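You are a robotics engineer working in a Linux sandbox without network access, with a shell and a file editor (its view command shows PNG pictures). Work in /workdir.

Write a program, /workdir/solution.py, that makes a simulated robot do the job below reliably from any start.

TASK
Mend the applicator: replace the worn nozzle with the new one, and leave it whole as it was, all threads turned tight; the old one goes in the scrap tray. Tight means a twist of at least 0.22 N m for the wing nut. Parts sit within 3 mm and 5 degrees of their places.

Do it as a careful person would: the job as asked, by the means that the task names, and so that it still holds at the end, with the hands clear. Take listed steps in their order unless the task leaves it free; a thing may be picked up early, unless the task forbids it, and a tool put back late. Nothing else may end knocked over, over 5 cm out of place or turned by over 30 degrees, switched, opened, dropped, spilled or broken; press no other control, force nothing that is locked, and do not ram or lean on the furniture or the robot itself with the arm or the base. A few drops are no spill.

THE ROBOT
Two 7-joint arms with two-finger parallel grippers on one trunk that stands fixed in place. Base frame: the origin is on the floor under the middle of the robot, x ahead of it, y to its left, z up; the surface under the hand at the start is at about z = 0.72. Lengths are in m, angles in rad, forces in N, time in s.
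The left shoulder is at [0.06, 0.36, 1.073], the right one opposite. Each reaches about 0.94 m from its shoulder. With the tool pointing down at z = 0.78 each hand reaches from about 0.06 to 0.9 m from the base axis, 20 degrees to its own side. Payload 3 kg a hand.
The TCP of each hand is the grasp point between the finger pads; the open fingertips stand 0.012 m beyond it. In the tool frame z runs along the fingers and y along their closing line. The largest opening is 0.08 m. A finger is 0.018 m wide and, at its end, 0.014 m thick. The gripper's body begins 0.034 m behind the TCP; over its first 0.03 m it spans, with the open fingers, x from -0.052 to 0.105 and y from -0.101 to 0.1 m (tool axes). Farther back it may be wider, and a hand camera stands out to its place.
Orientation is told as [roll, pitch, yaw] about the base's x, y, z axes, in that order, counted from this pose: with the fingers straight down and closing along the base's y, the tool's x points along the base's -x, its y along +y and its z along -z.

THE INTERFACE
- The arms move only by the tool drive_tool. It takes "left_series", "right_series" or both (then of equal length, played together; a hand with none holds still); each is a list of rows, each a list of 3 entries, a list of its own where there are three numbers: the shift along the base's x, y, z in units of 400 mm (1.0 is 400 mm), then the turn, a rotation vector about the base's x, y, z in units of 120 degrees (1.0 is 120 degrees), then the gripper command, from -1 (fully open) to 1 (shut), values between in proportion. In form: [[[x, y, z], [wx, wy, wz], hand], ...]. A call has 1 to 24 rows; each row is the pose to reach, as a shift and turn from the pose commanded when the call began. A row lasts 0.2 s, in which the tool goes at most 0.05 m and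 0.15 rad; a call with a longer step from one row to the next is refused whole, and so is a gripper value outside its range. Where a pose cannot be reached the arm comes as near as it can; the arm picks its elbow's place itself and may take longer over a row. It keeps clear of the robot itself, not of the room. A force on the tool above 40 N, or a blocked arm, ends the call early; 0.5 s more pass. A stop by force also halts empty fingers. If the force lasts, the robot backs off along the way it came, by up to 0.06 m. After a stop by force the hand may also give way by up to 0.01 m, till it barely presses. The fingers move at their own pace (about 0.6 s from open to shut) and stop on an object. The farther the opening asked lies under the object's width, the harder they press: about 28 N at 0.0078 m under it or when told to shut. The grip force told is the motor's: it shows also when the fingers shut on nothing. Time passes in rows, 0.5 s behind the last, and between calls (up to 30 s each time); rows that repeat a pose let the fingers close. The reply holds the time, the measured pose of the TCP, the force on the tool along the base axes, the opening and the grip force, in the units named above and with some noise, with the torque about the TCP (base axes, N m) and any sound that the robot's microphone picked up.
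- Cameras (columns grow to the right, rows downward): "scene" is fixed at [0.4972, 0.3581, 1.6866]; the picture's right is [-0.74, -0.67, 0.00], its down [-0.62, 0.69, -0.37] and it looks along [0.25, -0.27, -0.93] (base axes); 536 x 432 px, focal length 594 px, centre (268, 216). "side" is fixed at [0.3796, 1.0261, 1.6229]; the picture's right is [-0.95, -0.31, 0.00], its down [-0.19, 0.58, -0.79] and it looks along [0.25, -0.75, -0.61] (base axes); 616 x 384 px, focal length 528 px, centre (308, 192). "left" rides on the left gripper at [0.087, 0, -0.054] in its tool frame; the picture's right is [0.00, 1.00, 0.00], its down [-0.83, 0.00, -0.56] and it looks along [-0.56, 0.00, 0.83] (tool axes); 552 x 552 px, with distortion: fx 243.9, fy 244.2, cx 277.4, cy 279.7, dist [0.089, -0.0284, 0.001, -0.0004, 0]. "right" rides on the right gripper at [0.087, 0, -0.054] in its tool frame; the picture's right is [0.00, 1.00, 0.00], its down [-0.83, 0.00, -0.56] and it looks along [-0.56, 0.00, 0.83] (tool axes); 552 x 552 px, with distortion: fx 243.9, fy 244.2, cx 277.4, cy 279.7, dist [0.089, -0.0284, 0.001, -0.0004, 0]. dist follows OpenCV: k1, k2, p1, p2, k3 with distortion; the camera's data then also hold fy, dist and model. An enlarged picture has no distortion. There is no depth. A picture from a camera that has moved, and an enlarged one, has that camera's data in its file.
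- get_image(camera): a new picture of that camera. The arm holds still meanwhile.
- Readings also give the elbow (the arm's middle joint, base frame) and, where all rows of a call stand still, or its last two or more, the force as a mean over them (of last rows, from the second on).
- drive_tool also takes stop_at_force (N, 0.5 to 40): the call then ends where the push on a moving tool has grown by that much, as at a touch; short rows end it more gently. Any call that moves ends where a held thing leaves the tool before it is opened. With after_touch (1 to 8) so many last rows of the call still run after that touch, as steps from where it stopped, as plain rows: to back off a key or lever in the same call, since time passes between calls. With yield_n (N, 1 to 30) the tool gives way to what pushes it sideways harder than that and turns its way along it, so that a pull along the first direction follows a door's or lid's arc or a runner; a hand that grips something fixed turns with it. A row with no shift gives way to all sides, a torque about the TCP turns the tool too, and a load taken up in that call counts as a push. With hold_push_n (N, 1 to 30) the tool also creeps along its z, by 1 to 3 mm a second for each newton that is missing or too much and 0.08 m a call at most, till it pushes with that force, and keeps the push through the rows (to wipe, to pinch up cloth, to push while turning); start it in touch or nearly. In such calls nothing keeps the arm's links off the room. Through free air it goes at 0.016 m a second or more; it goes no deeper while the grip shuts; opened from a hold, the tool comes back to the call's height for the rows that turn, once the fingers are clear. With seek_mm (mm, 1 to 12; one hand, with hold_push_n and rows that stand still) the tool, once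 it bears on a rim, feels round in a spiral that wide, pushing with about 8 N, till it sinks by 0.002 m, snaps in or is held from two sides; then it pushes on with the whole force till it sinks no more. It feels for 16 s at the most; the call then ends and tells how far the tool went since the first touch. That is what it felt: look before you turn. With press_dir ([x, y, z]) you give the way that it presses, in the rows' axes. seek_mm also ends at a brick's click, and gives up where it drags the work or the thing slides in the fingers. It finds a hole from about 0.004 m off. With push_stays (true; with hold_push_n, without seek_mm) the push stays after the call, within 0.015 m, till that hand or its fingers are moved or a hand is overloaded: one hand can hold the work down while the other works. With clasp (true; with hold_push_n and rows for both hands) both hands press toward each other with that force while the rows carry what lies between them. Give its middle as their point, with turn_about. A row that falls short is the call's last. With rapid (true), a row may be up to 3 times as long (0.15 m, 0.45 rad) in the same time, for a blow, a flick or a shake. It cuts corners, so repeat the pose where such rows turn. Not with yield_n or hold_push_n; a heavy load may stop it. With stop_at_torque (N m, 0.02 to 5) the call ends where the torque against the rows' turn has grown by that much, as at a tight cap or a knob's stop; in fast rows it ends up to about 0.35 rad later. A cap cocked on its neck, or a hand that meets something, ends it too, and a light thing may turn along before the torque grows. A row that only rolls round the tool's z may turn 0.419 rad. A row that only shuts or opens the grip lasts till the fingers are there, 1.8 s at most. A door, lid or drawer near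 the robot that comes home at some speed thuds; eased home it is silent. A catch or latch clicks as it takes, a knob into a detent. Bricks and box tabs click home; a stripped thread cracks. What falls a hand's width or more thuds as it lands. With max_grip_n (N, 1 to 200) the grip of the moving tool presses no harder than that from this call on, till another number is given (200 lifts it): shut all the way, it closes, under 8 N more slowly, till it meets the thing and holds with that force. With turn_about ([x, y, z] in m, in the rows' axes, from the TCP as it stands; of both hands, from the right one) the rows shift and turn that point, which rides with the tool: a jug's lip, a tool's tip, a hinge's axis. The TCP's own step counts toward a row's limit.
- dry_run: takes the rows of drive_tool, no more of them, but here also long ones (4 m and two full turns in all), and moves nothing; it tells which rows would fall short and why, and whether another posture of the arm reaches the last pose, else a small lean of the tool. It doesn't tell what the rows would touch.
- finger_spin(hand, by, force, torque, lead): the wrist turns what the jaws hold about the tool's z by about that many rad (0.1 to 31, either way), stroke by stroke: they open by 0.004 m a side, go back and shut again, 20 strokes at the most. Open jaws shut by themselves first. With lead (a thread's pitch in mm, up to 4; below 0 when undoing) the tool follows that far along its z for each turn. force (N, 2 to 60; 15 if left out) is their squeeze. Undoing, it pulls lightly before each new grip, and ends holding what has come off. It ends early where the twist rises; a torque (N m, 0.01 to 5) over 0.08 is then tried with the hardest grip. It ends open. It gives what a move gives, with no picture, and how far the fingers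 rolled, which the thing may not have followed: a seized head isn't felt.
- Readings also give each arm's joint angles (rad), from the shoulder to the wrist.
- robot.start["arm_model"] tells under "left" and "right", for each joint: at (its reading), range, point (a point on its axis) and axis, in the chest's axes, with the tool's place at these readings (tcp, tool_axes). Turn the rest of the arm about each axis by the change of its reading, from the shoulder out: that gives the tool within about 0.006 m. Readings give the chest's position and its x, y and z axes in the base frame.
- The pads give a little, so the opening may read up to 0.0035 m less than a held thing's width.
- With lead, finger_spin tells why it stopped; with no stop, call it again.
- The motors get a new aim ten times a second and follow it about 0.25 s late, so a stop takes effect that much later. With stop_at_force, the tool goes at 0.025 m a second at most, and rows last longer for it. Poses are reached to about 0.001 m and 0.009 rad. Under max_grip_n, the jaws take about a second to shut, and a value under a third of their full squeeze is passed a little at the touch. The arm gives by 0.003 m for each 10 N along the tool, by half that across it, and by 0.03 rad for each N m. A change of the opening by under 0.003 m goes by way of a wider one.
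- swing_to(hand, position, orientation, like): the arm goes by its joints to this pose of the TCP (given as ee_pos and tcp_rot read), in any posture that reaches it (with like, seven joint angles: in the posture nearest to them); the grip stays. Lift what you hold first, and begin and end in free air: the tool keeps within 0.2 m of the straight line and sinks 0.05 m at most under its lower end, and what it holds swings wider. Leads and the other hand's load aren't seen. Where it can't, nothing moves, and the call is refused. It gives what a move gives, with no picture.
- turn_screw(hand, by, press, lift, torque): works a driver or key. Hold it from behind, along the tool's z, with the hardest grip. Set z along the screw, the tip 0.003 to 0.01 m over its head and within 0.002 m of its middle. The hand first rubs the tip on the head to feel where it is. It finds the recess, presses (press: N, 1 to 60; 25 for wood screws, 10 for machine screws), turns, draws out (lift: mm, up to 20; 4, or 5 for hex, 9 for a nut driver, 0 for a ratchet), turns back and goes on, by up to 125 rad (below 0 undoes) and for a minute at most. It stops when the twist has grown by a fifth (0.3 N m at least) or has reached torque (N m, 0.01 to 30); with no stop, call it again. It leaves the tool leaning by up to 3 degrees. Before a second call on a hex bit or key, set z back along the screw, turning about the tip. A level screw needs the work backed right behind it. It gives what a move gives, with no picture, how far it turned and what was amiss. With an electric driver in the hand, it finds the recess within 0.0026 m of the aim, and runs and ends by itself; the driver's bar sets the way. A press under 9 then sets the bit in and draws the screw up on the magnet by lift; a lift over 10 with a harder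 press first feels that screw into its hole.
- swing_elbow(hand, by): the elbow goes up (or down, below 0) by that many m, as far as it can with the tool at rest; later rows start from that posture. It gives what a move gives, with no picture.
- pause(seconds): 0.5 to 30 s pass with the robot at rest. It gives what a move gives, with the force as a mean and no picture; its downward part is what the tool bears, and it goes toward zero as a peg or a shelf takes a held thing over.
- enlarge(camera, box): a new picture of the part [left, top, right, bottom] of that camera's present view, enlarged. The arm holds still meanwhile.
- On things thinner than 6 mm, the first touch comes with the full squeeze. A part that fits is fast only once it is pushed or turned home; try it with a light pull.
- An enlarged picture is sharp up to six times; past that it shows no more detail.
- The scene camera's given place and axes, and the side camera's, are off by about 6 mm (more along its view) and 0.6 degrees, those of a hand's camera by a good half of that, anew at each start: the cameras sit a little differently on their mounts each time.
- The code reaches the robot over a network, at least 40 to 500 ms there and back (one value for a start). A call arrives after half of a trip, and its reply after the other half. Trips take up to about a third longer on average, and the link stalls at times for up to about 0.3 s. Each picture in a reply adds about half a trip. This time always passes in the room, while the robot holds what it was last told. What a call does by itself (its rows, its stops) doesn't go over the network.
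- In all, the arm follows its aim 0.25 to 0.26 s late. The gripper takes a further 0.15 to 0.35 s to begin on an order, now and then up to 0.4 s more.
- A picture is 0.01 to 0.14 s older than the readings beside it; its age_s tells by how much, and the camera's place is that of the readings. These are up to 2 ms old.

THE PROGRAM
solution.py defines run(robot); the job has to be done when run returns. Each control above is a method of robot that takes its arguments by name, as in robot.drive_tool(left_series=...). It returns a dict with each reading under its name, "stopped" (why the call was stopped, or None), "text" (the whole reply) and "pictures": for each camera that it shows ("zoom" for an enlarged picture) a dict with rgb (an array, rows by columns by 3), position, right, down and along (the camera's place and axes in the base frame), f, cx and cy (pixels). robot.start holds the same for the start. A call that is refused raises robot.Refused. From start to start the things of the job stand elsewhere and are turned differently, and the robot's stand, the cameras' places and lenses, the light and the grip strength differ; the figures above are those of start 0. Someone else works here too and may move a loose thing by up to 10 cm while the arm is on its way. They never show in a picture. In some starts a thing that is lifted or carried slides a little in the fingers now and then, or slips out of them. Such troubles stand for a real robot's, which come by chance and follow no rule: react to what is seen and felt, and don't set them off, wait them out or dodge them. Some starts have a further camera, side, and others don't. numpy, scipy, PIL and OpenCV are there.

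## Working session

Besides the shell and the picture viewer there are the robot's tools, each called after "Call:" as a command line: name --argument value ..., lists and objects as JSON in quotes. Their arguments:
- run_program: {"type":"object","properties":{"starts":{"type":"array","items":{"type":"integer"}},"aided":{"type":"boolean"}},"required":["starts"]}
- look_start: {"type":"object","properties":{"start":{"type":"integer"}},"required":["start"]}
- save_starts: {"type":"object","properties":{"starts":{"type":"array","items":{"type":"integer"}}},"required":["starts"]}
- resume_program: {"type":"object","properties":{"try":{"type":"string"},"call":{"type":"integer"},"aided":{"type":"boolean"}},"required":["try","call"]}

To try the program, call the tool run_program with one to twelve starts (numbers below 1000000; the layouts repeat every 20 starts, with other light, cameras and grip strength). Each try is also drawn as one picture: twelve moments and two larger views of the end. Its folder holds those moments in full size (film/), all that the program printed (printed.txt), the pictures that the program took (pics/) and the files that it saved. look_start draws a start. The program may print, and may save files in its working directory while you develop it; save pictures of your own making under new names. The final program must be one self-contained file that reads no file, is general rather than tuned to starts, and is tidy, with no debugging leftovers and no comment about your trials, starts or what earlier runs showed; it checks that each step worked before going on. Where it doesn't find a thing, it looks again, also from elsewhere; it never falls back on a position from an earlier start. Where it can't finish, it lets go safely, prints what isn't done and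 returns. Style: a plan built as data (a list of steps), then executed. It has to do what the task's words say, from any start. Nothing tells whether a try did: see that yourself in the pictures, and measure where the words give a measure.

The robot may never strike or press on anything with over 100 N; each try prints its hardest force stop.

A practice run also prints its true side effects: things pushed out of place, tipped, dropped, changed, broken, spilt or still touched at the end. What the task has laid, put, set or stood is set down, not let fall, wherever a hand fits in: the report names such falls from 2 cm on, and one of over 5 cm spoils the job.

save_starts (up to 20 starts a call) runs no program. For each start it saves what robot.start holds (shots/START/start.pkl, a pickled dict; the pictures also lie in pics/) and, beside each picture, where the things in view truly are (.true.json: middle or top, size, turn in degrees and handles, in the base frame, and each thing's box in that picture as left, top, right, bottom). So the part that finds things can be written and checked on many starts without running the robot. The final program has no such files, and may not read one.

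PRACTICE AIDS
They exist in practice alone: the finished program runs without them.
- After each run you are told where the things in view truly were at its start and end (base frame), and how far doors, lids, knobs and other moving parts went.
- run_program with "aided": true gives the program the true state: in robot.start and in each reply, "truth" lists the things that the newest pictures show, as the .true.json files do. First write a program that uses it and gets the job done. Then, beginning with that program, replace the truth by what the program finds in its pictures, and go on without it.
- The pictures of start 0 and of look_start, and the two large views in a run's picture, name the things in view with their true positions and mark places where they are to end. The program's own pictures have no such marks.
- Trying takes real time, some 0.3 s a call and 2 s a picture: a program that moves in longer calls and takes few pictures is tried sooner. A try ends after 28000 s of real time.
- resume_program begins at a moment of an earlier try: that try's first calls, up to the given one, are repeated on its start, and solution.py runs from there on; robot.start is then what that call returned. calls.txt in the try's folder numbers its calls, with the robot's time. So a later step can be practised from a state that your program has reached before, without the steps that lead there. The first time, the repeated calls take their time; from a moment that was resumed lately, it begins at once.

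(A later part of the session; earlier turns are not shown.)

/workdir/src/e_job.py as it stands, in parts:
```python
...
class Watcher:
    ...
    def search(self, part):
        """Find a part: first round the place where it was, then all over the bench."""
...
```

```bash
cd /workdir && cat > chk.py <<'EOF'
import sys,re,glob
for r in sorted(glob.glob(f'runs/{sys.argv[1]}_*')):
    m=0; w=''; errs=[]; ev=[]
    for l in open(r+'/log.txt'):
        x=re.search(r' F \[([^]]*)\]',l)
        if x:
            f=sum(float(v)**2 for v in x.group(1).split(','))**.5
            if f>m: m=f; w=l[:12]
        x=re.search(r'\] (check_grip|release) +(\w+ \w+) .*err \[([^]]*)\]',l)
        if x and 'worn' not in l and max(abs(float(v)) for v in x.group(3).split())>2.5: errs.append(f'{l[:l.index(" ")]} {x.group(1)} {x.group(2)} {x.group(3)}')
        if 'MOVED' in l or 'TROUBLE' in l: ev.append(l[:125].rstrip())
    print('##',r,'max force',round(m,1),w); print(*errs,*ev,sep='\n')
EOF
python chk.py 043
```

```text
## runs/043_start203 max force 12.5 [68 168s]   
[212 release new nozzle  0.4  0.4 35. 
[163 397s] take TROUBLE the worn nozzle slipped out of the fingers
[164 399s] MOVED worn nozzle [0.735 0.2   0.803] -> [0.738 0.203 0.807] -89.0 9
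[165 401s] MOVED worn nozzle [0.738 0.203 0.807] -> [0.735 0.2   0.803] -92.0 0
[212 521s] take TROUBLE the new nozzle has slid far down in the fingers
## runs/043_start207 max force 9.4 [44 80s]   d
[187 release new nozzle  0.1  0.7 35. 
[187 382s] take TROUBLE the new nozzle has slid far down in the fingers
## runs/043_start210 max force 10.6 [62 154s]   
[217 524s] MOVED clamp plate [0.629 0.081 0.726] -> [0.588 0.122 0.726] -87.0 0
## runs/043_start211 max force 12.2 [107 245s]  
[216 release new nozzle -0.2  0.6 32.4
[297 release clamp plate -0.9 -6.9 33.4
[413 release right nut -3.8 -4.   1.4
[148 332s] take TROUBLE the clamp plate slipped out of the fingers
[216 458s] take TROUBLE the new nozzle has slid far down in the fingers
[266 554s] MOVED worn nozzle [0.665 0.023 0.754] -> [0.652 0.011 0.755] -35.0 3
[297 622s] MOVED clamp plate [ 0.61  -0.141  0.76 ] -> [ 0.611 -0.133  0.726] -91.0 180
## runs/043_start213 max force 11.7 [44 82s]   d
[185 385s] take TROUBLE a move was stopped (stopped in row 5 (left hand): the held thing left the tool; the commanded pose is
[186 387s] MOVED new nozzle [0.916 0.221 0.739] -> [0.909 0.199 0.739] 83.0 108
[208 450s] MOVED new nozzle [0.91  0.197 0.739] -> [0.875 0.155 0.739] 84.0 108
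## runs/043_start215 max force 11.9 [240 508s]  

## runs/043_start216 max force 10.7 [286 575s]  
[175 368s] MOVED new nozzle [ 0.792 -0.026  0.75 ] -> [0.774 0.057 0.751] -125.0 0
[202 425s] take TROUBLE a move was stopped (stopped in row 11 (left hand): the held thing left the tool; the commanded pose i
## runs/043_start219 max force 17.0 [98 216s]   
[251 check_grip left nut  0.9  2.9 -0.6
```

```bash
cd /workdir && awk '/^\[25[0-9] |^\[2[6-9][0-9] |^\[30[0-9] /' runs/043_start211/log.txt | grep -v "picture$\|check_hold  *$" | grep -v "  drive" | cut -c1-200 | head -50; grep "^\[29[2-8] " runs/043_start211/log.txt | grep drive | cut -c1-250
```

```text
[250 528s] check_hold  new nozzle at [0.7346 0.15   0.8036] yaw 149.8 lean 0.3 | err [-0.4  1.  -0.4] true yaw 15.0 tilt 0   
[251 528s] release  new nozzle at [0.7346 0.15   0.8036] yaw 149.8 lean 0.3 | err [-0.4  1.   0.6] true yaw 15.0 tilt 0   
[253 530s] confirm True new nozzle at [0.7356 0.1482 0.8037] yaw 154.8 lean 0.0 | err [ 0.6 -0.8  0.7] true yaw 15.0 tilt 0 agree 0.99  
[253 530s] ===== fit the clamp plate
[253 530s] best_move clamp plate 0.0s cost 3.2/0.0 w 0.052 [ 0.61  -0.141  0.734] [-90.0, 0.0, -0.0] -> [0.736 0.149 0.802] [-90.0, 0.0, 0.0] tilt 0
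[255 534s] confirm True clamp plate at [ 0.61   -0.1411  0.7262] yaw -90.1 lean 0.0 | err [-0.  -0.1  0.2] true yaw -90.0 tilt 0 agree 0.95  
[259 540s] check_hold  clamp plate at [ 0.6102 -0.1411  0.7262] yaw -90.5 lean 0.2 | err [ 0.2 -0.1  0.2] true yaw -90.0 tilt 0   
[259 540s] INJECT SLIDE clamp plate 0.0031
[263 547s] take  clamp plate at [ 0.611  -0.1403  0.7593] yaw -90.5 lean 0.2 | err [-0.  -0.3  3.3] true yaw -90.0 tilt 0  inhand [ -1.2  -0.  -14. ] 
[263 547s] best_move clamp plate 0.0s cost 2.4/0.0 w 0.051 [ 0.611 -0.142  0.767] [-90.0, 0.0, -0.0] -> [0.736 0.148 0.802] [-90.0, 0.0, 0.0] tilt 0
[264 548s] check_hold  clamp plate at [ 0.6111 -0.1396  0.7746] yaw -90.5 lean 0.2 | err [0.1 0.4 3.6] true yaw -90.0 tilt 0   
[266 554s] MOVED worn nozzle [0.665 0.023 0.754] -> [0.652 0.011 0.755] -35.0 3
[268 558s] ===== put the clamp plate aside
[276 574s] sightings clamp plate 0.8s [(0.93, [0.626, 0.078, 0.756], 9), (0.88, [0.626, 0.078, 0.758], 0), (0.69, [0.621, 0.072, 0.726], 0), (0.3, [0.648, 0.119, 0.756], 0), (0.3, [0.647, 0.119, 0.754
[284 590s] sightings clamp plate 0.8s [(0.92, [0.626, 0.078, 0.756], 9), (0.8, [0.625, 0.078, 0.751], 0), (0.57, [0.622, 0.077, 0.726], 0), (0.26, [0.605, 0.034, 0.726], 0), (0.26, [0.605, 0.037, 0.75
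[284 590s] examine True clamp plate at [0.6257 0.0781 0.7562] yaw -29.8 lean 8.8 | err [ 0.7 -0.9  0.2] true yaw -30.0 tilt 171   
[284 590s] search  clamp plate at [0.6257 0.0781 0.7562] yaw -29.8 lean 8.8 | err [ 0.7 -0.9  0.2] true yaw -30.0 tilt 171   
[284 590s] best_move clamp plate 0.2s cost 6.7/0.2 w 0.052 [0.601 0.092 0.769] [-29.0, -12.0, -0.0] -> [ 0.61  -0.119  0.786] [-90.0, 11.0, 0.0] tilt 32
[287 600s] confirm True clamp plate at [0.6257 0.0782 0.7562] yaw -29.9 lean 8.8 | err [ 0.7 -0.8  0.2] true yaw -30.0 tilt 171 agree 0.97  
[290 606s] check_hold  clamp plate at [0.6256 0.0789 0.7562] yaw -29.9 lean 8.8 | err [ 0.6 -0.1  0.2] true yaw -30.0 tilt 171   
[291 608s] best_move clamp plate 0.0s cost 6.0/0.0 w 0.052 [0.6   0.092 0.798] [-29.0, -12.0, -0.0] -> [ 0.611 -0.118  0.785] [-91.0, 11.0, -0.0] tilt 32
[292 611s] check_hold  clamp plate at [0.626  0.0782 0.8392] yaw -29.9 lean 8.9 | err [0.  0.2 0.2] true yaw -30.0 tilt 171   
[293 615s] check_hold  clamp plate at [ 0.6087 -0.1408  0.797 ] yaw -91.1 lean 31.6 | err [-0.3 -0.8  1. ] true yaw -91.0 tilt 148   
[294 616s] check_hold  clamp plate at [ 0.6083 -0.1405  0.7974] yaw -91.7 lean 31.6 | err [ 0.3 -0.5  0.4] true yaw -92.0 tilt 148   
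[294 616s] check_grip  clamp plate at [ 0.6083 -0.1405  0.7974] yaw -91.7 lean 31.6 | err [ 0.3 -0.5  0.4] true yaw -92.0 tilt 148  inhand [ 23.2  -0.5 -23.3] 
[296 621s] check_hold  clamp plate at [ 0.6101 -0.1399  0.7594] yaw -91.6 lean 31.3 | err [ 0.1  1.1 -0.6] true yaw -91.0 tilt 152   
[297 622s] MOVED clamp plate [ 0.61  -0.141  0.76 ] -> [ 0.611 -0.133  0.726] -91.0 180
[297 622s] release  clamp plate at [ 0.6101 -0.1399  0.7594] yaw -91.6 lean 31.3 | err [-0.9 -6.9 33.4] true yaw -91.0 tilt 180   
[306 641s] sightings clamp plate 0.9s [(0.93, [0.611, -0.134, 0.726], 0), (0.91, [0.611, -0.134, 0.726], 0), (0.9, [0.611, -0.134, 0.726], 1), (0.23, [0.572, -0.143, 0.704], 49), (0.23, [0.583, -0.141
[306 641s] examine True clamp plate at [ 0.6106 -0.1341  0.7262] yaw -91.3 lean 0.0 | err [-0.4 -1.1  0.2] true yaw -91.0 tilt 180   
[306 641s] best_move clamp plate 0.0s cost 5.0/0.0 w 0.052 [ 0.611 -0.134  0.734] [-91.0, 0.0, 0.0] -> [ 0.61  -0.15   0.734] [-90.0, -0.0, 0.0] tilt 0
[308 647s] confirm True clamp plate at [ 0.6107 -0.1342  0.7262] yaw -91.3 lean 0.0 | err [-0.3 -1.2  0.2] true yaw -91.0 tilt 180 agree 0.95  
[292 611s]   drive 5  [0.6014, 0.0924, 0.8513] [-0.002, -0.208, -0.505] F [0.0, 0.5, -1.7] T -0.05 w 0.0518 [[0.3, 0.4, 0.1, 2.2, -0.1, 0.3, 0.0]]
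[293 615s]   drive 17  [0.6093, -0.1193, 0.8191] [0.0, 0.188, -1.576] F [0.1, -0.1, -2.8] T -0.01 w 0.0518 [[0.6, 1.0, 0.3, 1.2, -0.4, 1.1, -0.6]]
[294 616s]   drive 2  [0.6093, -0.119, 0.8195] [-0.009, 0.188, -1.587] F [0.2, 0.8, -3.2] T -0.02 w 0.0518 [[0.6, 1.0, 0.3, 1.2, -0.4, 1.1, -0.7]]
[295 617s]   drive 1  [0.6102, -0.1191, 0.8112] [-0.007, 0.188, -1.587] F [1.0, -0.1, -1.6] T 0.0 w 0.0518 [[0.6, 1.0, 0.3, 1.2, -0.4, 1.1, -0.7]]
[296 621s]   drive 23 {'stop_at_force': 4} [0.611, -0.1183, 0.7814] [-0.007, 0.183, -1.586] F [0.3, 0.0, -2.2] T -0.01 w 0.0518 [[0.6, 1.1, 0.2, 1.2, -0.4, 1.1, -0.7], "stopped in row 18 (left hand): the force on the tool changed by as much as was as
[297 622s]   drive 1  [0.611, -0.1184, 0.7816] [-0.007, 0.183, -1.586] F [0.2, 0.6, 0.1] T -0.01 w 0.0689 [[0.6, 1.1, 0.2, 1.2, -0.4, 1.1, -0.7]]
[298 624s]   drive 4  [0.6117, -0.1188, 0.8371] [-0.007, 0.183, -1.586] F [-0.9, -0.2, 0.3] T -0.03 w 0.0689 [[0.6, 1.0, 0.3, 1.2, -0.4, 1.2, -0.7]]
```

```bash
cd /workdir && ls && cat build.sh && wc -l src/*.py
```

```text
brief.sh
build.sh
c2.py
chain.py
chk.py
dead.py
e1.py
e2.py
ed.py
ev.sh
exam.py
exp
exp1.py
exp2.py
exp3.py
exp4.py
exp5.py
exp6.py
exp7.py
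exp8.py
fallback_v1.py
fallback_v2.py
fallback_v3.py
hb.pkl
lg.sh
lib_dev.py
m.png
mos.py
pics
pix.pkl
pixn.pkl
runs
shots
solution.py
src
src_v1
src_v2
src_v3
src_v4
src_v5
start0
t1.py
t10.py
t11.py
t12.py
t13.py
t14.py
t15.py
t16.py
t17.py
t18.py
t19.py
t2.py
t20.py
t21.py
t22.py
t23.py
t24.py
t25.py
t26.py
t27.py
t28.py
t3.py
t4.py
t5.py
t6.py
t7.py
t8.py
t9.py
tcal.py
tdim.py
tmap.py
tv.py
view
#!/bin/bash
cd /workdir
if [ "$1" = dev ]; then cat src/[a-z]_*.py $2 > solution.py; else cat src/[a-y]_*.py > solution.py; fi
python -c "import ast;ast.parse(open('solution.py').read())" && wc -l solution.py
  220 src/a_head.py
  342 src/b_vision.py
  142 src/c_bench.py
  165 src/d_arm.py
  523 src/e_job.py
  445 src/f_steps.py
  132 src/z_dev.py
 1969 total
```

```bash
cd /workdir && cat src/a_head.py src/e_job.py
```

```text
"""Replace the worn nozzle of the mortar applicator and put the old one in the scrap tray.

The left hand does the work. Its camera is calibrated on the blue clamp plate; every part is
found by fitting its outline to the pictures, and every move is checked against a height map
of the bench. PLAN, at the end of the file, lists the steps.
"""
from contextlib import suppress
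from dataclasses import dataclass, field, replace
from functools import cached_property
from typing import NamedTuple

import cv2
import numpy as np
from scipy import ndimage
from scipy.optimize import least_squares
from scipy.spatial import ConvexHull
from scipy.spatial.distance import cdist
from scipy.spatial.transform import Rotation

PI = np.pi
UP = np.array([0.0, 0.0, 1.0])
inv = np.linalg.inv


class Trouble(Exception):
    """A step could not be carried out."""


class OutOfReach(Trouble):
    """The hand fell short of its aim without meeting anything."""


# ---------------------------------------------------------------- poses and shapes

def pose(at=(0, 0, 0), yaw=0.0, pitch=0.0, roll=0.0):
    """A 4x4 pose, turned about the base's x, y and z in that order."""
    frame = np.eye(4)
    frame[:3, :3] = Rotation.from_euler('xyz', [roll, pitch, yaw]).as_matrix()
    frame[:3, 3] = at
    return frame


def nudge(change):
    """The pose for a shift (first three numbers) and a rotation vector (last three)."""
    frame = np.eye(4)
    frame[:3, :3] = cv2.Rodrigues(np.array(change[3:6], float))[0]
    frame[:3, 3] = change[:3]
    return frame


def shifted(frame, by):
    frame = frame.copy()
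    frame[:3, 3] += by
    return frame


def carry(frame, points):
    return np.asarray(points) @ frame[:3, :3].T + frame[:3, 3]


def heading(frame):
    """The yaw of a frame, taken from its y axis (for the hand: the closing line)."""
    return float(np.arctan2(-frame[0, 1], frame[1, 1]))


def lean(frame):
    """The angle between a frame's z axis and the vertical."""
    return float(np.arccos(np.clip(frame[2, 2], -1, 1)))


def tilt_axis(frame):
    """The level line about which a frame is tipped; its x axis if it is upright or upside down."""
    axis = np.cross(UP, frame[:3, 2]) if 1e-6 < lean(frame) < 2.8 else frame[:3, 0] * [1, 1, 0]
    return axis / np.linalg.norm(axis)


def tilted(frame, tilt):
    """The orientation of a frame that is tipped on or back until it leans by tilt."""
    return nudge([0, 0, 0, *tilt_axis(frame) * (tilt - lean(frame))]) @ shifted(frame, -frame[:3, 3])


def wrap(angle, period=2 * PI):
    return (angle + period / 2) % period - period / 2


def apart(a, b):
    """The level distance between two poses."""
    return float(np.linalg.norm(a[:2, 3] - b[:2, 3]))


def box(xs, ys, zs):
    return np.array([(x, y, z) for x in xs for y in ys for z in zs], float)


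def turned(*profile, centre=(0.0, 0.0)):
    """The corners of a convex turned body given by (z, radius) pairs."""
    angles = np.linspace(0, 2 * PI, 28, endpoint=False)
    return np.array([(centre[0] + r * np.cos(a), centre[1] + r * np.sin(a), z)
                     for z, r in profile for a in angles])


def rounded_box(half_x, half_y, radius, zs):
    return np.vstack([turned(*[(z, radius) for z in zs], centre=(sx * (half_x - radius), sy * (half_y - radius)))
                      for sx in (-1, 1) for sy in (-1, 1)])


# ---------------------------------------------------------------- the parts

# A shape is a list of convex pieces. Its frame stands on the middle of its underside, with x
# along the plate's length or the nut's wings. The applicator's frame is that of the seated plate.
PLATE = [box((-0.072, 0.072), (-0.026, 0.026), (0, 0.012))]
NOZZLE = [turned((0, 0.013), (0.0095, 0.013)),
          turned((0.0095, 0.025), (0.0155, 0.025)),
          turned((0.0155, 0.016), (0.042, 0.016), (0.061, 0.0104))]
NUT = [turned((0, 0.009), (0.0235, 0.009)),
       box((-0.0185, 0.0185), (-0.0037, 0.0037), (0.010, 0.0255))]
TRAY = [rounded_box(0.060, 0.065, 0.008, (0, 0.030))]
TRAY_WALLS = ([box((side * 0.057, side * 0.060), (-0.065, 0.065), (0, 0.030)) for side in (-1, 1)]
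              + [box((-0.060, 0.060), (side * 0.062, side * 0.065), (0, 0.030)) for side in (-1, 1)])

BENCH_ABOUT = 0.72      # height of the bench, until it has been measured
PLATE_SEAT = 0.068      # the seated plate's underside above the bench
NOZZLE_SEAT = -0.015    # the following heights count from there
BODY_TOP = -0.006
NUT_SEAT = 0.012
STUD_TOP = 0.026
STUD_SPAN = 0.056       # from the middle to each stud
TRAY_FLOOR = 0.004      # above the bench
THREAD_LEAD = 0.00125 / (2 * PI)    # a nut's rise for each radian

BODY = [box((-0.072, 0.072), (-0.032, 0.032), (-0.018, BODY_TOP)),
        box((-0.055, 0.055), (-0.045, 0.045), (-PLATE_SEAT, -0.058)),
        turned((-PLATE_SEAT, 0.028), (-0.018, 0.028)),
        box((-0.018, 0.018), (0, 0.068), (-0.056, -0.020))]
STUDS = [turned((BODY_TOP, 0.004), (STUD_TOP, 0.004), centre=(side * STUD_SPAN, 0)) for side in (-1, 1)]


@dataclass(frozen=True, eq=False)
class Kind:
    """How a kind of part looks, lies and is held."""
    shape: list
    colour: str
    rests: tuple = (0.0,)       # tilts about its x axis at which it can lie on the bench
    rights_from: float = 0.22   # the tilt from which it falls back on its foot
    period: float = PI          # the turn about its axis after which it looks the same
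    grip_height: float = 0.0    # the TCP above its underside
    grip_pitches: tuple = (0.0,)
    grip_shifts: tuple = ((0.0, 0.0), (0.0, 0.007))     # along its x and upward: where else it can be gripped
    sag: float = 0.014          # how far it can slide down between the pads without the opening telling
    slips: tuple = ()           # the ways of sliding between the pads that its picture tells
    held_colour: str = ''       # its colour in the hand's shade, if that is another
    creases: tuple = ()         # faces at whose rim the colour ends when the next face is in shade

    @cached_property
    def corners(self):
        return np.vstack(self.shape)

    @cached_property
    def points(self):
        """Its corners, and points all through it."""
        grid = box(*[np.linspace(low, high, 2 + int((high - low) / 0.004))
                     for low, high in zip(self.corners.min(0), self.corners.max(0))])
        faces = [ConvexHull(piece).equations for piece in self.shape]
        inside = np.any([(grid @ face[:, :3].T + face[:, 3]).max(1) < 1e-6 for face in faces], axis=0)
        return np.vstack([self.corners, grid[inside]])

    @property
    def middle(self):
        return self.corners[:, 2].max() / 2 * UP

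    @property
    def spins(self):
        """The turns about its axis that make no difference."""
        return np.arange(0, 2 * PI - 1e-6, self.period)

    def centre(self, frame):
        return carry(frame, self.middle)

    def bottom(self, frame):
        return carry(frame, self.corners)[:, 2].min()

    def resting(self, frame, xy, level):
        """The pose with this frame's orientation that touches a level, with its middle above xy."""
        return shifted(frame, np.append(xy - self.centre(frame)[:2], level - self.bottom(frame)))

    def settled(self, frame, level):
        """The pose nearest to this one in which it rests on a level."""
        rest = min(self.rests, key=lambda rest: abs(rest - lean(frame)))
        return self.resting(tilted(frame, rest), self.centre(frame)[:2], level)

    def like(self, frame, other):
        """Of the poses that look the same as this one, the nearest to the other."""
        spins = self.spins if self.period == PI else np.radians(np.arange(360))
        return max((frame @ pose(yaw=spin) for spin in spins), key=lambda spun: (spun[:3, :3] * other[:3, :3]).sum())


@dataclass(eq=False)
class Part:
    name: str
    kind: Kind
    frame: np.ndarray = None    # where it is or, if it is lost, where it was last
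    lost: bool = False
    awkward: list = field(default_factory=list)     # poses in which it could not be gripped as usual


# Which of the shifts (0 to 2) and turns (3 to 5) a fit may change.
LEVEL, SHIFTS, FREE = (0, 1, 5), (0, 1, 2), (0, 1, 2, 3, 4, 5)
ALONG_PADS, ACROSS_PADS, IN_PADS, ON_AXIS = (0,), (0, 2), (0, 2, 4), (2, 5)

NOZZLE_PITCHES = tuple(np.radians(np.arange(-60, 61, 7.5)))
NOZZLE_CREASES = (turned((0.0155, 0.025)), turned((0.061, 0.0104)))
NOZZLE_RESTS = (0.0, 0.64, 1.876)
CLAMP_PLATE = Kind(PLATE, 'blue', rights_from=1.1, grip_height=0.014, slips=IN_PADS, creases=(PLATE[0][1::2],),
                   grip_shifts=tuple((shift, 0.0) for shift in (0.0, -0.03, 0.03, -0.058, 0.058)))
WING_NUT = Kind(NUT, 'black', (0.0, PI / 2, PI), grip_height=0.019, slips=ON_AXIS)
WORN_NOZZLE = Kind(NOZZLE, 'grey', NOZZLE_RESTS, period=PI / 12, grip_height=0.034, grip_pitches=NOZZLE_PITCHES,
                   sag=0.025)
NEW_NOZZLE = replace(WORN_NOZZLE, colour='orange', held_colour='shaded orange', slips=ACROSS_PADS,
                     creases=NOZZLE_CREASES)
SCRAP_TRAY = Kind(TRAY, 'red')


# ---------------------------------------------------------------- looking

SURE = 0.75         # least agreement of outline and colour for a part to count as seen
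SURE_ALL_ROUND = 0.69   # the same, for close views from all sides


class Watcher:
    """What the left hand knows of the bench, how it gets about and how it looks for things."""

    def __init__(self, robot):
        self.robot = robot
        self.arm = Arm(robot, 'left')
        self.mount = inv(self.arm.at.frame) @ camera_frame(robot.start['pictures']['left'])
        self.correction = np.eye(4)
        self.wood = self.applicator = self.bench = None
        self.parts = {}
        self.seats = {}                 # where the applicator's parts belong
        self.held = self.grip = None    # the part in the hand, and the hand's pose in its frame
        self.width = 0.0                # the opening at which it was gripped
        self.firm = False               # whether its pose in the hand is well known
        self.bumps = []                 # hand poses that met something unforeseen or were out of reach

    # What is where.

    @property
    def level(self):
        return self.applicator[2, 3] - PLATE_SEAT

    def solids(self, without=None):
        """The applicator and the parts that lie about, as (shape, frame) pairs."""
        return [(BODY + STUDS, self.applicator)] + [
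            (part.kind.shape, part.frame) for part in self.parts.values()
            if part.frame is not None and not part.lost and part not in (without, self.held)]

    def obstacles(self, without=None):
        """The solids, with the tray open at the top."""
        return [(TRAY_WALLS if shape is TRAY else shape, frame) for shape, frame in self.solids(without)]

    def in_the_way(self, part):
        """Whatever may hide a part."""
        held = [] if self.held in (None, part) else [(self.held.kind.shape, self.held.frame)]
        return self.obstacles(without=part) + held

    def review_hold(self):
        """Bring the held part's pose up to date. Returns what has gone wrong with it, if anything."""
        part, opening = self.held, self.arm.at.opening
        if not part:
            return None
        part.frame = self.arm.at.frame @ inv(self.grip)
        if self.arm.emptied or opening < (0.63 * self.width if self.firm else 0.003):
            self.held, part.lost = None, True
            return f'the {part.name} slipped out of the fingers'
        if self.firm and opening < self.width - 0.003:
            self.doubt_grip(0.02)
            return f'the {part.name} has slid far down in the fingers'
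        return None

    def doubt_grip(self, sag):
        """From now on the held part's pose in the hand is unsure; take it to hang lower by sag."""
        self.held.frame = shifted(self.held.frame, -sag * UP)
        self.grip, self.firm = inv(self.held.frame) @ self.arm.at.frame, False

    def check_hold(self):
        if mishap := self.review_hold():
            raise Trouble(mishap)

    # Getting about.

    def room_under(self, aims, pad):
        """For each aim, how far the hand and its load could sink before they meet something."""
        opening = self.arm.at.opening if self.held else max(aim.opening for aim in aims)
        points = hand_points(opening, opening)
        if self.held:
            points = np.vstack([points, carry(inv(self.grip), self.held.kind.points)])
        frames = np.array([aim.frame for aim in aims])
        return self.bench.room(self.bench.padded(self.obstacles(), pad), frames, points, self.arm.wrists(frames))

    def travel(self, goal):
        """Go to an aim, just high enough to clear everything; where the map shows no room, by feel."""
        if self.arm.wound_up:
            self.rise(0.3)
            self.arm.unwind(self.arm.home.but(opening=self.arm.aim.opening))
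        start = self.arm.aim
        change = np.subtract(goal, start)
        count = int(max(np.linalg.norm(change[:2]) / 0.035, np.abs(change[3:6]).sum() / 0.13)) + 1
        line = [self.arm.within_reach(Aim(*(start + change * share))) for share in np.arange(1, count) / count]
        line = [start, *(aim.but(z=min(start.z, goal.z)) if self.held else aim for aim in line), goal]
        if np.linalg.norm(change[:2]) > 0.006 or np.abs(change[3:6]).sum() > 0.1:
            margin = 0.012 if not self.held else self.held.kind.sag + 0.004 if self.firm else 0.035
            need = np.array([aim.z for aim in line]) + np.maximum(margin - self.room_under(line, 0.02), 0)
            need = ndimage.maximum_filter1d(need, 3)
            need = np.minimum(np.maximum.accumulate(need), np.maximum.accumulate(need[::-1])[::-1])
            line = [aim.but(z=z) for aim, z in zip(line, need)]
            line.insert(1, line[0])
        lack = max(0.002 - self.room_under([goal], 0.005)[0], 0)
        line[-1] = goal.but(z=max(line[-1].z, goal.z + lack))
        try:
            for leg in (line[:1], line[1:], [goal.raised(lack)]) if self.held else (line + [goal.raised(lack)],):
                self.arm.move(*leg, step=0.018 if self.held else 0.045, hold=1)
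                self.check_hold()
        except Trouble:
            if self.arm.stopped and not self.arm.emptied:
                self.bumps.append(goal.frame)
            raise
        if lack:
            self.descend(goal)

    def descend(self, goal):
        """Lower the hand to an aim, feeling for anything in its way."""
        touched = self.arm.move(goal, step=0.005, stop_at_force=5)
        self.check_hold()
        if touched and self.arm.at.z > goal.z + 0.003:
            self.bumps.append(goal.frame)
            raise Trouble('the hand met something on its way down')

    # Seeing.

    def look(self):
        picture = self.robot.get_image(camera='left')['pictures']['left']
        view = View(picture, self.mount, self.correction, self.arm.at.opening, self.wood)
        if self.applicator is not None:
            self.mark_known(view)
        return view
< truncated lines 346-479 >
...sing.

    def kept_free(self, part):
        return [room for other, room in self.reserved.items() if other is not part]

    def cost_function(self, part, kept_free=()):
        """A function that tells how bad a grip is at each of a part's poses, for lack of room or of reach."""
        obstacles = [*self.obstacles(without=part), *kept_free]
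        maps = [(self.bench.padded(obstacles, pad), weight) for pad, weight in ((0.0, 8), (0.005, 2), (0.015, 0.8))]

        def crowding(frames, points, maps):
            wrists = self.arm.wrists(frames)
            return sum(weight * np.interp(self.bench.room(heights, frames, points, wrists),
                                          [-0.05, -0.004, 0.002], [2, 1, 0]) for heights, weight in maps)

        def cost(poses, grip, extra=0.0, limit=OUT):
            """The costs with the extra ones; OUT for all but the likeliest few under the limit."""
            frames = poses @ grip.frame
            strain, points = self.arm.strain(frames), hand_points(grip.opening, grip.width)
            known = extra + np.where(strain < 10, strain, OUT)
            for bump in self.bumps:
                off = np.abs(frames - bump)
                known += CRAMPED * ((off[:, :3, :3] < 0.35).all((1, 2)) & (off[:, :2, 3] < 0.02).all(1))
            few = np.flatnonzero(known < limit)
            rough = known[few] + crowding(frames[few], points[::7], maps[:1])
            few = few[np.argsort(rough)[:min(np.sum(rough < limit), 300)]]
            total = np.full(len(frames), OUT)
            total[few] = known[few] + crowding(frames[few], points, maps)
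            return total
        return cost

    def best_move(self, part, grips, places, held=False):
        """The Move that serves best for gripping a part and taking it to one of the places."""
        cost, cost_there = self.cost_function(part), self.cost_function(part, self.kept_free(part))
        frames, extra = map(np.array, zip(*places))
        here = [0.0 if held else cost(part.frame[None], grip)[0] for grip in grips]
        best = Move(np.inf, np.inf, None, None)
        for crowding, grip in sorted(zip(here, grips), key=lambda pair: pair[0] + pair[1].extra):
            first = crowding + grip.extra
            if first + extra.min() >= best.cost:
                break
            totals = first + cost_there(frames, grip, extra, min(best.cost - first, OUT))
            if totals.min() < best.cost:
                best = Move(totals.min(), crowding, grip, frames[totals.argmin()])
        return best

    def choose_place(self, places):
        """The best of the places for the held part."""
        grip = Grip(self.grip, self.width, min(self.arm.at.opening + 0.017, 0.08), 0.0)
        return self.best_move(self.held, [grip], places, held=True).place

    def free_places(self, part, tilt=0.0, spacing=2):
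        """Bare spots where a part can be put out of the way, leaning by tilt."""
        bench, kind = self.bench, part.kind
        solids = self.solids(without=part) + self.kept_free(part)
        room = bench.CELL * ndimage.distance_transform_edt(bench.painted(bench.ground, solids) < bench.level + 0.005)
        to_edge = bench.CELL * ndimage.distance_transform_edt(~bench.off)
        to_others = bench.CELL * ndimage.distance_transform_edt(bench.off | (bench.ground < bench.level + 0.012))
        spots = bench.spots[::spacing, ::spacing].reshape(-1, 2)
        frames = np.array([shifted(np.eye(4), (*xy, bench.level)) for xy in spots[bench.lookup(room, spots) > 0.02]])
        frames = frames[self.arm.spare_reach(frames) > 0.012]
        frames = np.concatenate([frames @ pose(yaw=yaw) for yaw in np.arange(-PI, PI, PI / 4)])
        lying = kind.resting(tilted(part.frame, tilt), np.zeros(2), 0.0)
        lying = pose(yaw=-np.arctan2(*(tilt_axis(lying) if tilt else lying[:3, 0])[1::-1])) @ lying
        corners = carry(lying, kind.corners)
        outline = surface_points(*zip(corners.min(0)[:2], corners.max(0)[:2]), 0, 0.02)
        placed = outline @ frames[:, :3, :3].transpose(0, 2, 1) + frames[:, None, :3, 3]
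        spots = frames[:, :2, 3]
        cluttered = (bench.lookup(room, np.linspace(part.frame[:2, 3], spots, 12)) < 0.02).mean(0)
        extra = (np.interp(bench.lookup(room, placed).min(1), [0.005, 0.015, 0.035], [20, 1.5, 0])
                 + np.interp(bench.lookup(to_edge, placed).min(1), [0.015, 0.035, 0.07, 0.12], [20, 2.5, 0.6, 0])
                 + np.interp(bench.lookup(to_others, spots), [0.03, 0.11], [4, 0])
                 + np.interp(self.arm.spare_reach(frames), [0.012, 0.07], [1.5, 0])
                 + (6 + 12 * cluttered) * np.linalg.norm(spots - part.frame[:2, 3], axis=1))
        for other in self.parts.values():
            if other is not part and other.kind in (SCRAP_TRAY, NEW_NOZZLE):
                extra += np.interp(np.linalg.norm(spots - other.frame[:2, 3], axis=1), [0.05, 0.11], [2, 0])
        for bump in self.bumps:
            extra += np.interp(np.linalg.norm(spots - bump[:2, 3], axis=1), [0.03, 0.09], [4, 0])
        return [(frames[i] @ lying, extra[i]) for i in np.argsort(extra)[:1500]]

    def with_onward(self, part, places, goals):
        """These like places, with the cost of gripping the part once it has settled there and going on to a goal."""
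        cost, kind = self.cost_function(part), part.kind
        (frames, extra), (ends, end_extra) = map(np.array, zip(*places)), map(np.array, zip(*goals))
        settled = frames @ inv(frames[0]) @ kind.settled(frames[0], self.level)
        grips = usual_grips(kind) if lean(settled[0]) < 0.1 else makeshift_grips(kind, settled[0], 2)
        grips = grips[::1 + len(grips) // 80]
        onward = np.array([grip.extra + min(cost(ends, grip, end_extra).min(), end_extra.min() + HOPELESS)
                           for grip in grips])
        totals = [cost(settled, grips[i], extra) + onward[i] for i in np.argsort(onward)[:20]]
        return zip(frames, np.min(totals, axis=0))

    def better_places(self, part, goals):
        """Places in the open for a part that lies or is held badly, with the cost of the moves that are left."""
        kind, places, least = part.kind, [], min(extra for _, extra in goals)
        for share in (0.0, 0.5, 1.0):
            standing = self.with_onward(part, self.free_places(part, share * kind.rights_from, 4), goals)
            places += [(frame, extra - least + share) for frame, extra in standing]
        for rest in kind.rests[1:]:
            if rest < lean(part.frame) + 0.4:
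                tilt = rest + TOPPLE * (lean(part.frame) > rest + 2 * TOPPLE)
                lying = self.with_onward(part, self.free_places(part, tilt, 4), places)
                places += [(shifted(frame, 0.008 * UP), extra + 3) for frame, extra in lying]
        return [(frame, extra + 5 * sum(apart(frame, other) < 0.025 and abs(lean(frame) - lean(other)) < 0.6
                                        for other in part.awkward)) for frame, extra in places]

    def drag_places(self, part):
        """Places to which a part can slide, with the cost of gripping it there."""
        bench, cost, points = self.bench, self.cost_function(part), carry(part.frame, part.kind.points)
        ways = turned((0, 0.03), (0, 0.055))[::2]
        frames = np.array([shifted(part.frame, way) for way in ways])
        swept = points + np.linspace(0, ways, 6)[:, :, None]
        blocked = (bench.lookup(bench.padded(self.obstacles(without=part), 0.0), swept) > swept[..., 2]).mean(2)
        extra = 40 * (blocked - blocked[0]).max(0) + 20 * bench.lookup(widened(bench.off, 6), frames[:, :3, 3])
        return list(zip(frames, extra + np.min([np.full(len(frames), HOPELESS)] + [
            cost(frames, grip, grip.extra) for grip in makeshift_grips(part.kind, part.frame)[::5]], axis=0)))

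    # Doing.

    def take(self, part, places, look=True):
        """Get a part into a firm grip in which it can go to one of the places, rearranging it first if need be."""
        for _ in range(12):
            if self.held and self.firm:
                return
            if self.held:
                self.set_down(self.choose_place(self.better_places(part, places)))
            elif part.lost:
                self.search(part)
                look = False
            else:
                self.reach_for(part, places, look)
                look = True
        raise Trouble(f'the {part.name} cannot be got into a firm grip')

    def choose_move(self, part, places):
        """A Move for a part, and whether its grip is one of the usual ones that lead straight to the places."""
        usual = self.best_move(part, usual_grips(part.kind) if lean(part.frame) < 0.1 else [], places)
        if usual.cost - min(extra for _, extra in places) < CRAMPED:
            return usual, True
        part.awkward.append(part.frame)
        makeshift = self.best_move(part, makeshift_grips(part.kind, part.frame), self.better_places(part, places))
        return (usual, True) if usual.cost < makeshift.cost + 1 else (makeshift, False)

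    def drag_clear(self, part):
        """Press the shut fingers on a part and draw it into the open. Returns whether there was room to try."""
        arm, move = self.arm, self.best_move(part, presses(part.kind, part.frame), self.drag_places(part))
        if move.crowding > CRAMPED:
            return False
        start, end = (arm.aim_for(frame @ move.grip.frame, 0.0) for frame in (part.frame, move.place))
        self.bumps.append(start.frame)
        self.travel(start.raised(0.012))
        part.lost = True
        if arm.lower(start.z - 0.006):
            arm.move(end.but(z=arm.aim.z), step=0.004, hold_push_n=3, press_dir=[0, 0, -1], stop_at_force=10)
            part.frame = move.place
        self.back_off()
        return True

    def reach_for(self, part, places, look):
        """Go to a part and, unless a look shows that it is not as expected, grip and lift it."""
        planned = part.frame
        (_, crowding, grip, _), usual = self.choose_move(part, places)
        if crowding > CRAMPED and self.drag_clear(part):
            return
        if crowding > HOPELESS:
            part.lost = True
            raise Trouble(f'the {part.name} lies where the hand cannot get at it')
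        self.travel(self.arm.aim_for(planned @ grip.frame, grip.opening).raised(HOVER))
        if look:
            part.lost = not self.confirm(part, [self.look()])
        if part.lost or apart(planned, part.frame) > 0.006:
            return
        if part.kind.period < PI and usual:
            part.frame = shifted(planned, part.frame[:3, 3] - planned[:3, 3])
        goal = self.arm.aim_for(part.frame @ grip.frame, grip.opening)
        self.arm.move(goal.raised(HOVER))
        part.lost = True
        self.descend(goal)
        self.arm.set_opening(0.0)
        width = self.arm.at.opening
        if abs(width - grip.width) > 0.005 if usual else width < 0.6 * grip.width:
            self.bumps += [] if usual else [goal.frame]
            raise Trouble(f'the fingers did not close on the {part.name} as they should')
        part.frame, part.lost = shifted(self.arm.at.frame @ inv(grip.frame), UP * (goal.z - self.arm.at.z)), False
        if usual and part.kind.slips:
            part.frame = seen_in_hand(part.kind, part.frame, self.look(), ALONG_PADS)
        self.hold(part, inv(part.frame) @ self.arm.at.frame, usual)
        self.lift(0.03)

    def hold(self, part, grip, firm):
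        self.held, self.grip, self.width, self.firm = part, grip, self.arm.at.opening, firm
        self.check_hold()

    def lift(self, height):
        """Draw the held part straight up; if it is caught or does not stay in the grip, let it down again."""
        start, part = self.arm.aim, self.held
        caught = self.arm.move(start.raised(height), step=0.005, hold=4, stop_at_force=12)
        mishap = self.review_hold()
        if caught or mishap:
            if self.arm.at.opening > 0.003:
                self.arm.lower(start.z)
            self.release()
            part.lost = True
            self.bumps += [] if mishap else [start.frame]
            raise Trouble(mishap or f'the {part.name} does not come up')

    def check_grip(self):
        """See whether the held part has slid between the pads, and to where."""
        part = self.held
        if self.firm and part.kind.slips:
            view, kind = self.look(), replace(part.kind, colour=part.kind.held_colour or part.kind.colour)
            part.frame = seen_in_hand(kind, view.hand @ inv(self.grip), view, kind.slips)
            self.grip = inv(part.frame) @ view.hand

    def aim_to_put(self, frame):
        return self.arm.aim_for(frame @ self.grip, 0.0)

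    def release(self):
        self.held = None
        self.arm.set_opening(min(self.arm.at.opening + 0.017, 0.08))

    def back_off(self):
        self.arm.move(self.arm.aim.raised(HOVER), step=0.02, hold=1)

    def set_down(self, place):
        """Put the held part down at this pose, let go and look at it."""
        part = self.held
        slack = part.kind.sag if self.firm else 0.022
        self.travel(self.aim_to_put(place).raised(slack + 0.013))
        self.check_grip()
        goal = self.aim_to_put(place @ pose(yaw=self.firm * (self.arm.aim.yaw - self.aim_to_put(place).yaw)))
        self.arm.move(goal.raised(slack + 0.004))
        touched = self.arm.lower(goal.z - slack if self.firm else self.level)
        self.check_hold()
        if not touched or self.arm.at.z > goal.z + slack + 0.001:
            self.bumps.append(goal.frame)
            self.doubt_grip(0.02 if touched else 0.0)
            raise Trouble(f'the {part.name} found no footing where it was to stand')
        self.release()
        self.reserved.pop(part, None)
        part.frame = part.kind.settled(part.frame, part.kind.bottom(place))
        self.back_off()
        if not (self.firm and self.confirm(part, [self.look()])) and not self.examine(part, part.frame):
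            self.search(part)

    def push_home(self, seat, entry, slack):
        """Lower the held part on to its seat, which it enters this much higher, and let go."""
        part = self.held
        for _ in range(3):
            self.travel(self.aim_to_put(seat).raised(entry + part.kind.sag))
            self.check_grip()
            goal = self.aim_to_put(seat)
            self.arm.move(goal.raised(entry + 0.005), hold=1)
            self.arm.lower(goal.z - slack - 0.002)
            self.check_hold()
            if part.frame[2, 3] > seat[2, 3] + slack:
                self.arm.move(self.arm.aim, hold=2, hold_push_n=6, seek_mm=5, press_dir=[0, 0, -1])
                self.check_hold()
            if abs(part.frame[2, 3] - seat[2, 3]) < slack and apart(part.frame, seat) < 0.006:
                self.release()
                return
            self.lift(goal.z + entry + part.kind.sag - self.arm.aim.z)
        self.firm = False
        raise Trouble(f'the {part.name} does not go into its place')
```

```bash
cd /workdir && sed -n 120,265p src/e_job.py
```

```text
    def look(self):
        picture = self.robot.get_image(camera='left')['pictures']['left']
        view = View(picture, self.mount, self.correction, self.arm.at.opening, self.wood)
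        if self.applicator is not None:
            self.mark_known(view)
        return view

    def mark_known(self, view):
        """Note where the applicator's steel shows in a view, and what could be taken for a dark part."""
        plate = self.parts['clamp plate']
        floor = self.bench.lookup(self.bench.off, view.hits(self.level)) if self.bench else np.zeros(view.size)
        view.steel = view.draw(BODY + STUDS, self.applicator, grow=2)
        if not plate.lost and plate.frame[2, 3] > self.applicator[2, 3] - 0.01:
            view.steel &= ~view.draw(PLATE, plate.frame)
        for colour, other in (('black', 'grey'), ('grey', 'black')):
            view.lookalikes[colour] = widened(floor, 2)
            for part in self.parts.values():
                if part.kind.colour == other and not part.lost:
                    view.lookalikes[colour] |= view.draw(part.kind.shape, part.frame, grow=2)

    def views_round(self, xy, height):
        """Pictures of a place from four sides, from this height above the bench or as low as there is room."""
        arm, views = self.arm, []
        yaws = arm.bearing(xy) + np.array([-2.8, -1.35, 0.1, 1.55])
        for yaw in yaws if arm.aim.yaw < yaws.mean() else yaws[::-1]:
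            x, y = xy - 0.3 * (height - 0.07) * np.array([np.cos(yaw), np.sin(yaw)])
            aim = arm.within_reach(Aim(x, y, self.level + height, yaw, opening=0.0 if self.held else 0.08))
            with suppress(OutOfReach):
                self.travel(arm.within_reach(aim.raised(max(0.018 - self.room_under([aim], 0.02)[0], 0))))
            views.append(self.look())
        return views

    def confirm(self, part, views, axes=LEVEL):
        """Whether the part shows about where it is thought to be; if so, its pose is renewed."""
        frame = fit(part.kind, part.frame, views, axes)
        seen = agreement(part.kind, frame, views, self.in_the_way(part)) > SURE
        if seen:
            part.frame = frame
        return seen

    def sightings(self, part, views, centres, fallen):
        """(agreement, pose) pairs for a part near these centres, best first; none off the bench or on its twin."""
        kind, found = part.kind, []
        for centre in centres:
            nearest = sorted(views, key=lambda view: view.distance(centre))[:5 if fallen else 8]
            found += locate(kind, nearest, self.in_the_way(part), self.level, centre, fallen)
        twins = [kind.centre(frame) for shape, frame in self.solids(without=part) if shape is kind.shape]
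        return best_first((score, frame) for score, frame in found
                          if all(np.linalg.norm(kind.centre(frame) - twin) > 0.015 for twin in twins)
                          and not (self.bench and self.bench.lookup(self.bench.off, kind.centre(frame))))

    def likely_places(self, part, views):
        """Where these views show a part's colour in what should be empty space: on the bare bench, then on things."""
        bench, heights, size = self.bench, SPACE[..., 2], np.ptp(part.kind.corners[:, 1:], axis=0).max()
        spaces = [between(heights, self.level, self.level + size)]
        if part.frame is not None:
            ground = np.where(bench.ground > self.level + 0.03, bench.ground, self.level)
            ground = bench.painted(ground, self.obstacles(without=part))
            ceiling = ndimage.maximum_filter(ground, 9) + size
            spaces[0] &= bench.lookup(bench.ground < self.level + 0.005, SPACE)
            spaces.append(between(heights, bench.lookup(ground, SPACE), bench.lookup(ceiling, SPACE))
                          & ~bench.lookup(widened(bench.off, 1), SPACE))
        for empty in spaces:
            near = np.linalg.norm(SPACE - self.arm.shoulder, axis=3) < self.arm.REACH
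            yield from clumps(part.kind, views, self.in_the_way(part), empty & near)

    def examine(self, part, frame):
        """Whether a part shows from close by about at this pose, however it lies there; if so, its pose is renewed."""
        kind, centre = part.kind, part.kind.centre(frame)
        views = self.views_round(centre[:2], carry(frame, kind.corners)[:, 2].max() - self.level + 0.05)
        found = self.sightings(part, views, [centre], kind is not SCRAP_TRAY)
        part.lost = not found or found[0][0] < SURE_ALL_ROUND
        if not part.lost:
            part.frame = found[0][1] if part.frame is None else kind.like(found[0][1], part.frame)
        return not part.lost

    def search(self, part):
        """Find a part: first round the place where it was, then all over the bench."""
        kind = part.kind
        x, y = self.applicator[:2, 3]
        places = [(x - 0.08, y), (x - 0.1, y - 0.2), (x - 0.1, y + 0.22), (x + 0.08, y - 0.08), (x, y - 0.36)]
        if part.frame is not None:
            places.insert(0, kind.centre(part.frame)[:2])
        seat = [kind.centre(self.seats[part.name]) + 0.004 * UP] if part.name in self.seats else []
        part.lost, views, tried = True, [], []

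        def untried(centre):
            return all(np.linalg.norm(centre - other) > 0.015 for other in tried)

        while places and len(tried) < 12:
            self.rise(0.19)
            views += self.views_round(np.array(places.pop(0)), 0.19)
            hunches = []
            for centre in filter(untried, [*self.likely_places(part, views), *seat]):
                hunches += self.sightings(part, views, [centre], kind is not SCRAP_TRAY)[:1]
                if hunches and hunches[-1][0] > SURE:
                    break
            for score, frame in best_first(hunches)[:2]:
                if score > 0.5 and untried(kind.centre(frame)):
                    tried.append(kind.centre(frame))
                    self.rise(0.19)
                    if self.examine(part, frame):
                        return
                    if score > SURE:    # it has been moved since these views were taken
                        views, places = [], [tried[-1][:2], *places]
                        break
        raise Trouble(f'the {part.name} is nowhere to be seen')

    def rise(self, height):
        """Go straight up, if the hand is not that high above the bench."""
        aim = self.arm.aim
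        if aim.z < self.level + height - 0.02:
            self.arm.move(self.arm.within_reach(aim.but(z=self.level + height)), step=0.018 if self.held else 0.04)
            self.check_hold()


# ---------------------------------------------------------------- fetching and putting

HOVER = 0.055       # the hand looks at a part from this far above its grip
CRAMPED = 7.0       # the cost from which the map shows no room for the hand
HOPELESS = 20.0     # the cost from which a grip is not even tried by feel
OUT = 100.0
TOPPLE = 0.65       # a part that is let go at this tilt from lying on its side falls on its side


class Move(NamedTuple):
    cost: float
    crowding: float     # the share of the cost that is due to the hand's pose as it grips
    grip: Grip
    place: np.ndarray


class Worker(Watcher):
    """Chooses grips and places, and moves parts with them. Places are (pose, extra cost) pairs."""

    def __init__(self, robot):
        super().__init__(robot)
        self.reserved = {}      # for a part, the (shape, frame) of the room that is kept free for it

    # Choosing.

    def kept_free(self, part):
        return [room for other, room in self.reserved.items() if other is not part]

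    def cost_function(self, part, kept_free=()):
        """A function that tells how bad a grip is at each of a part's poses, for lack of room or of reach."""
```

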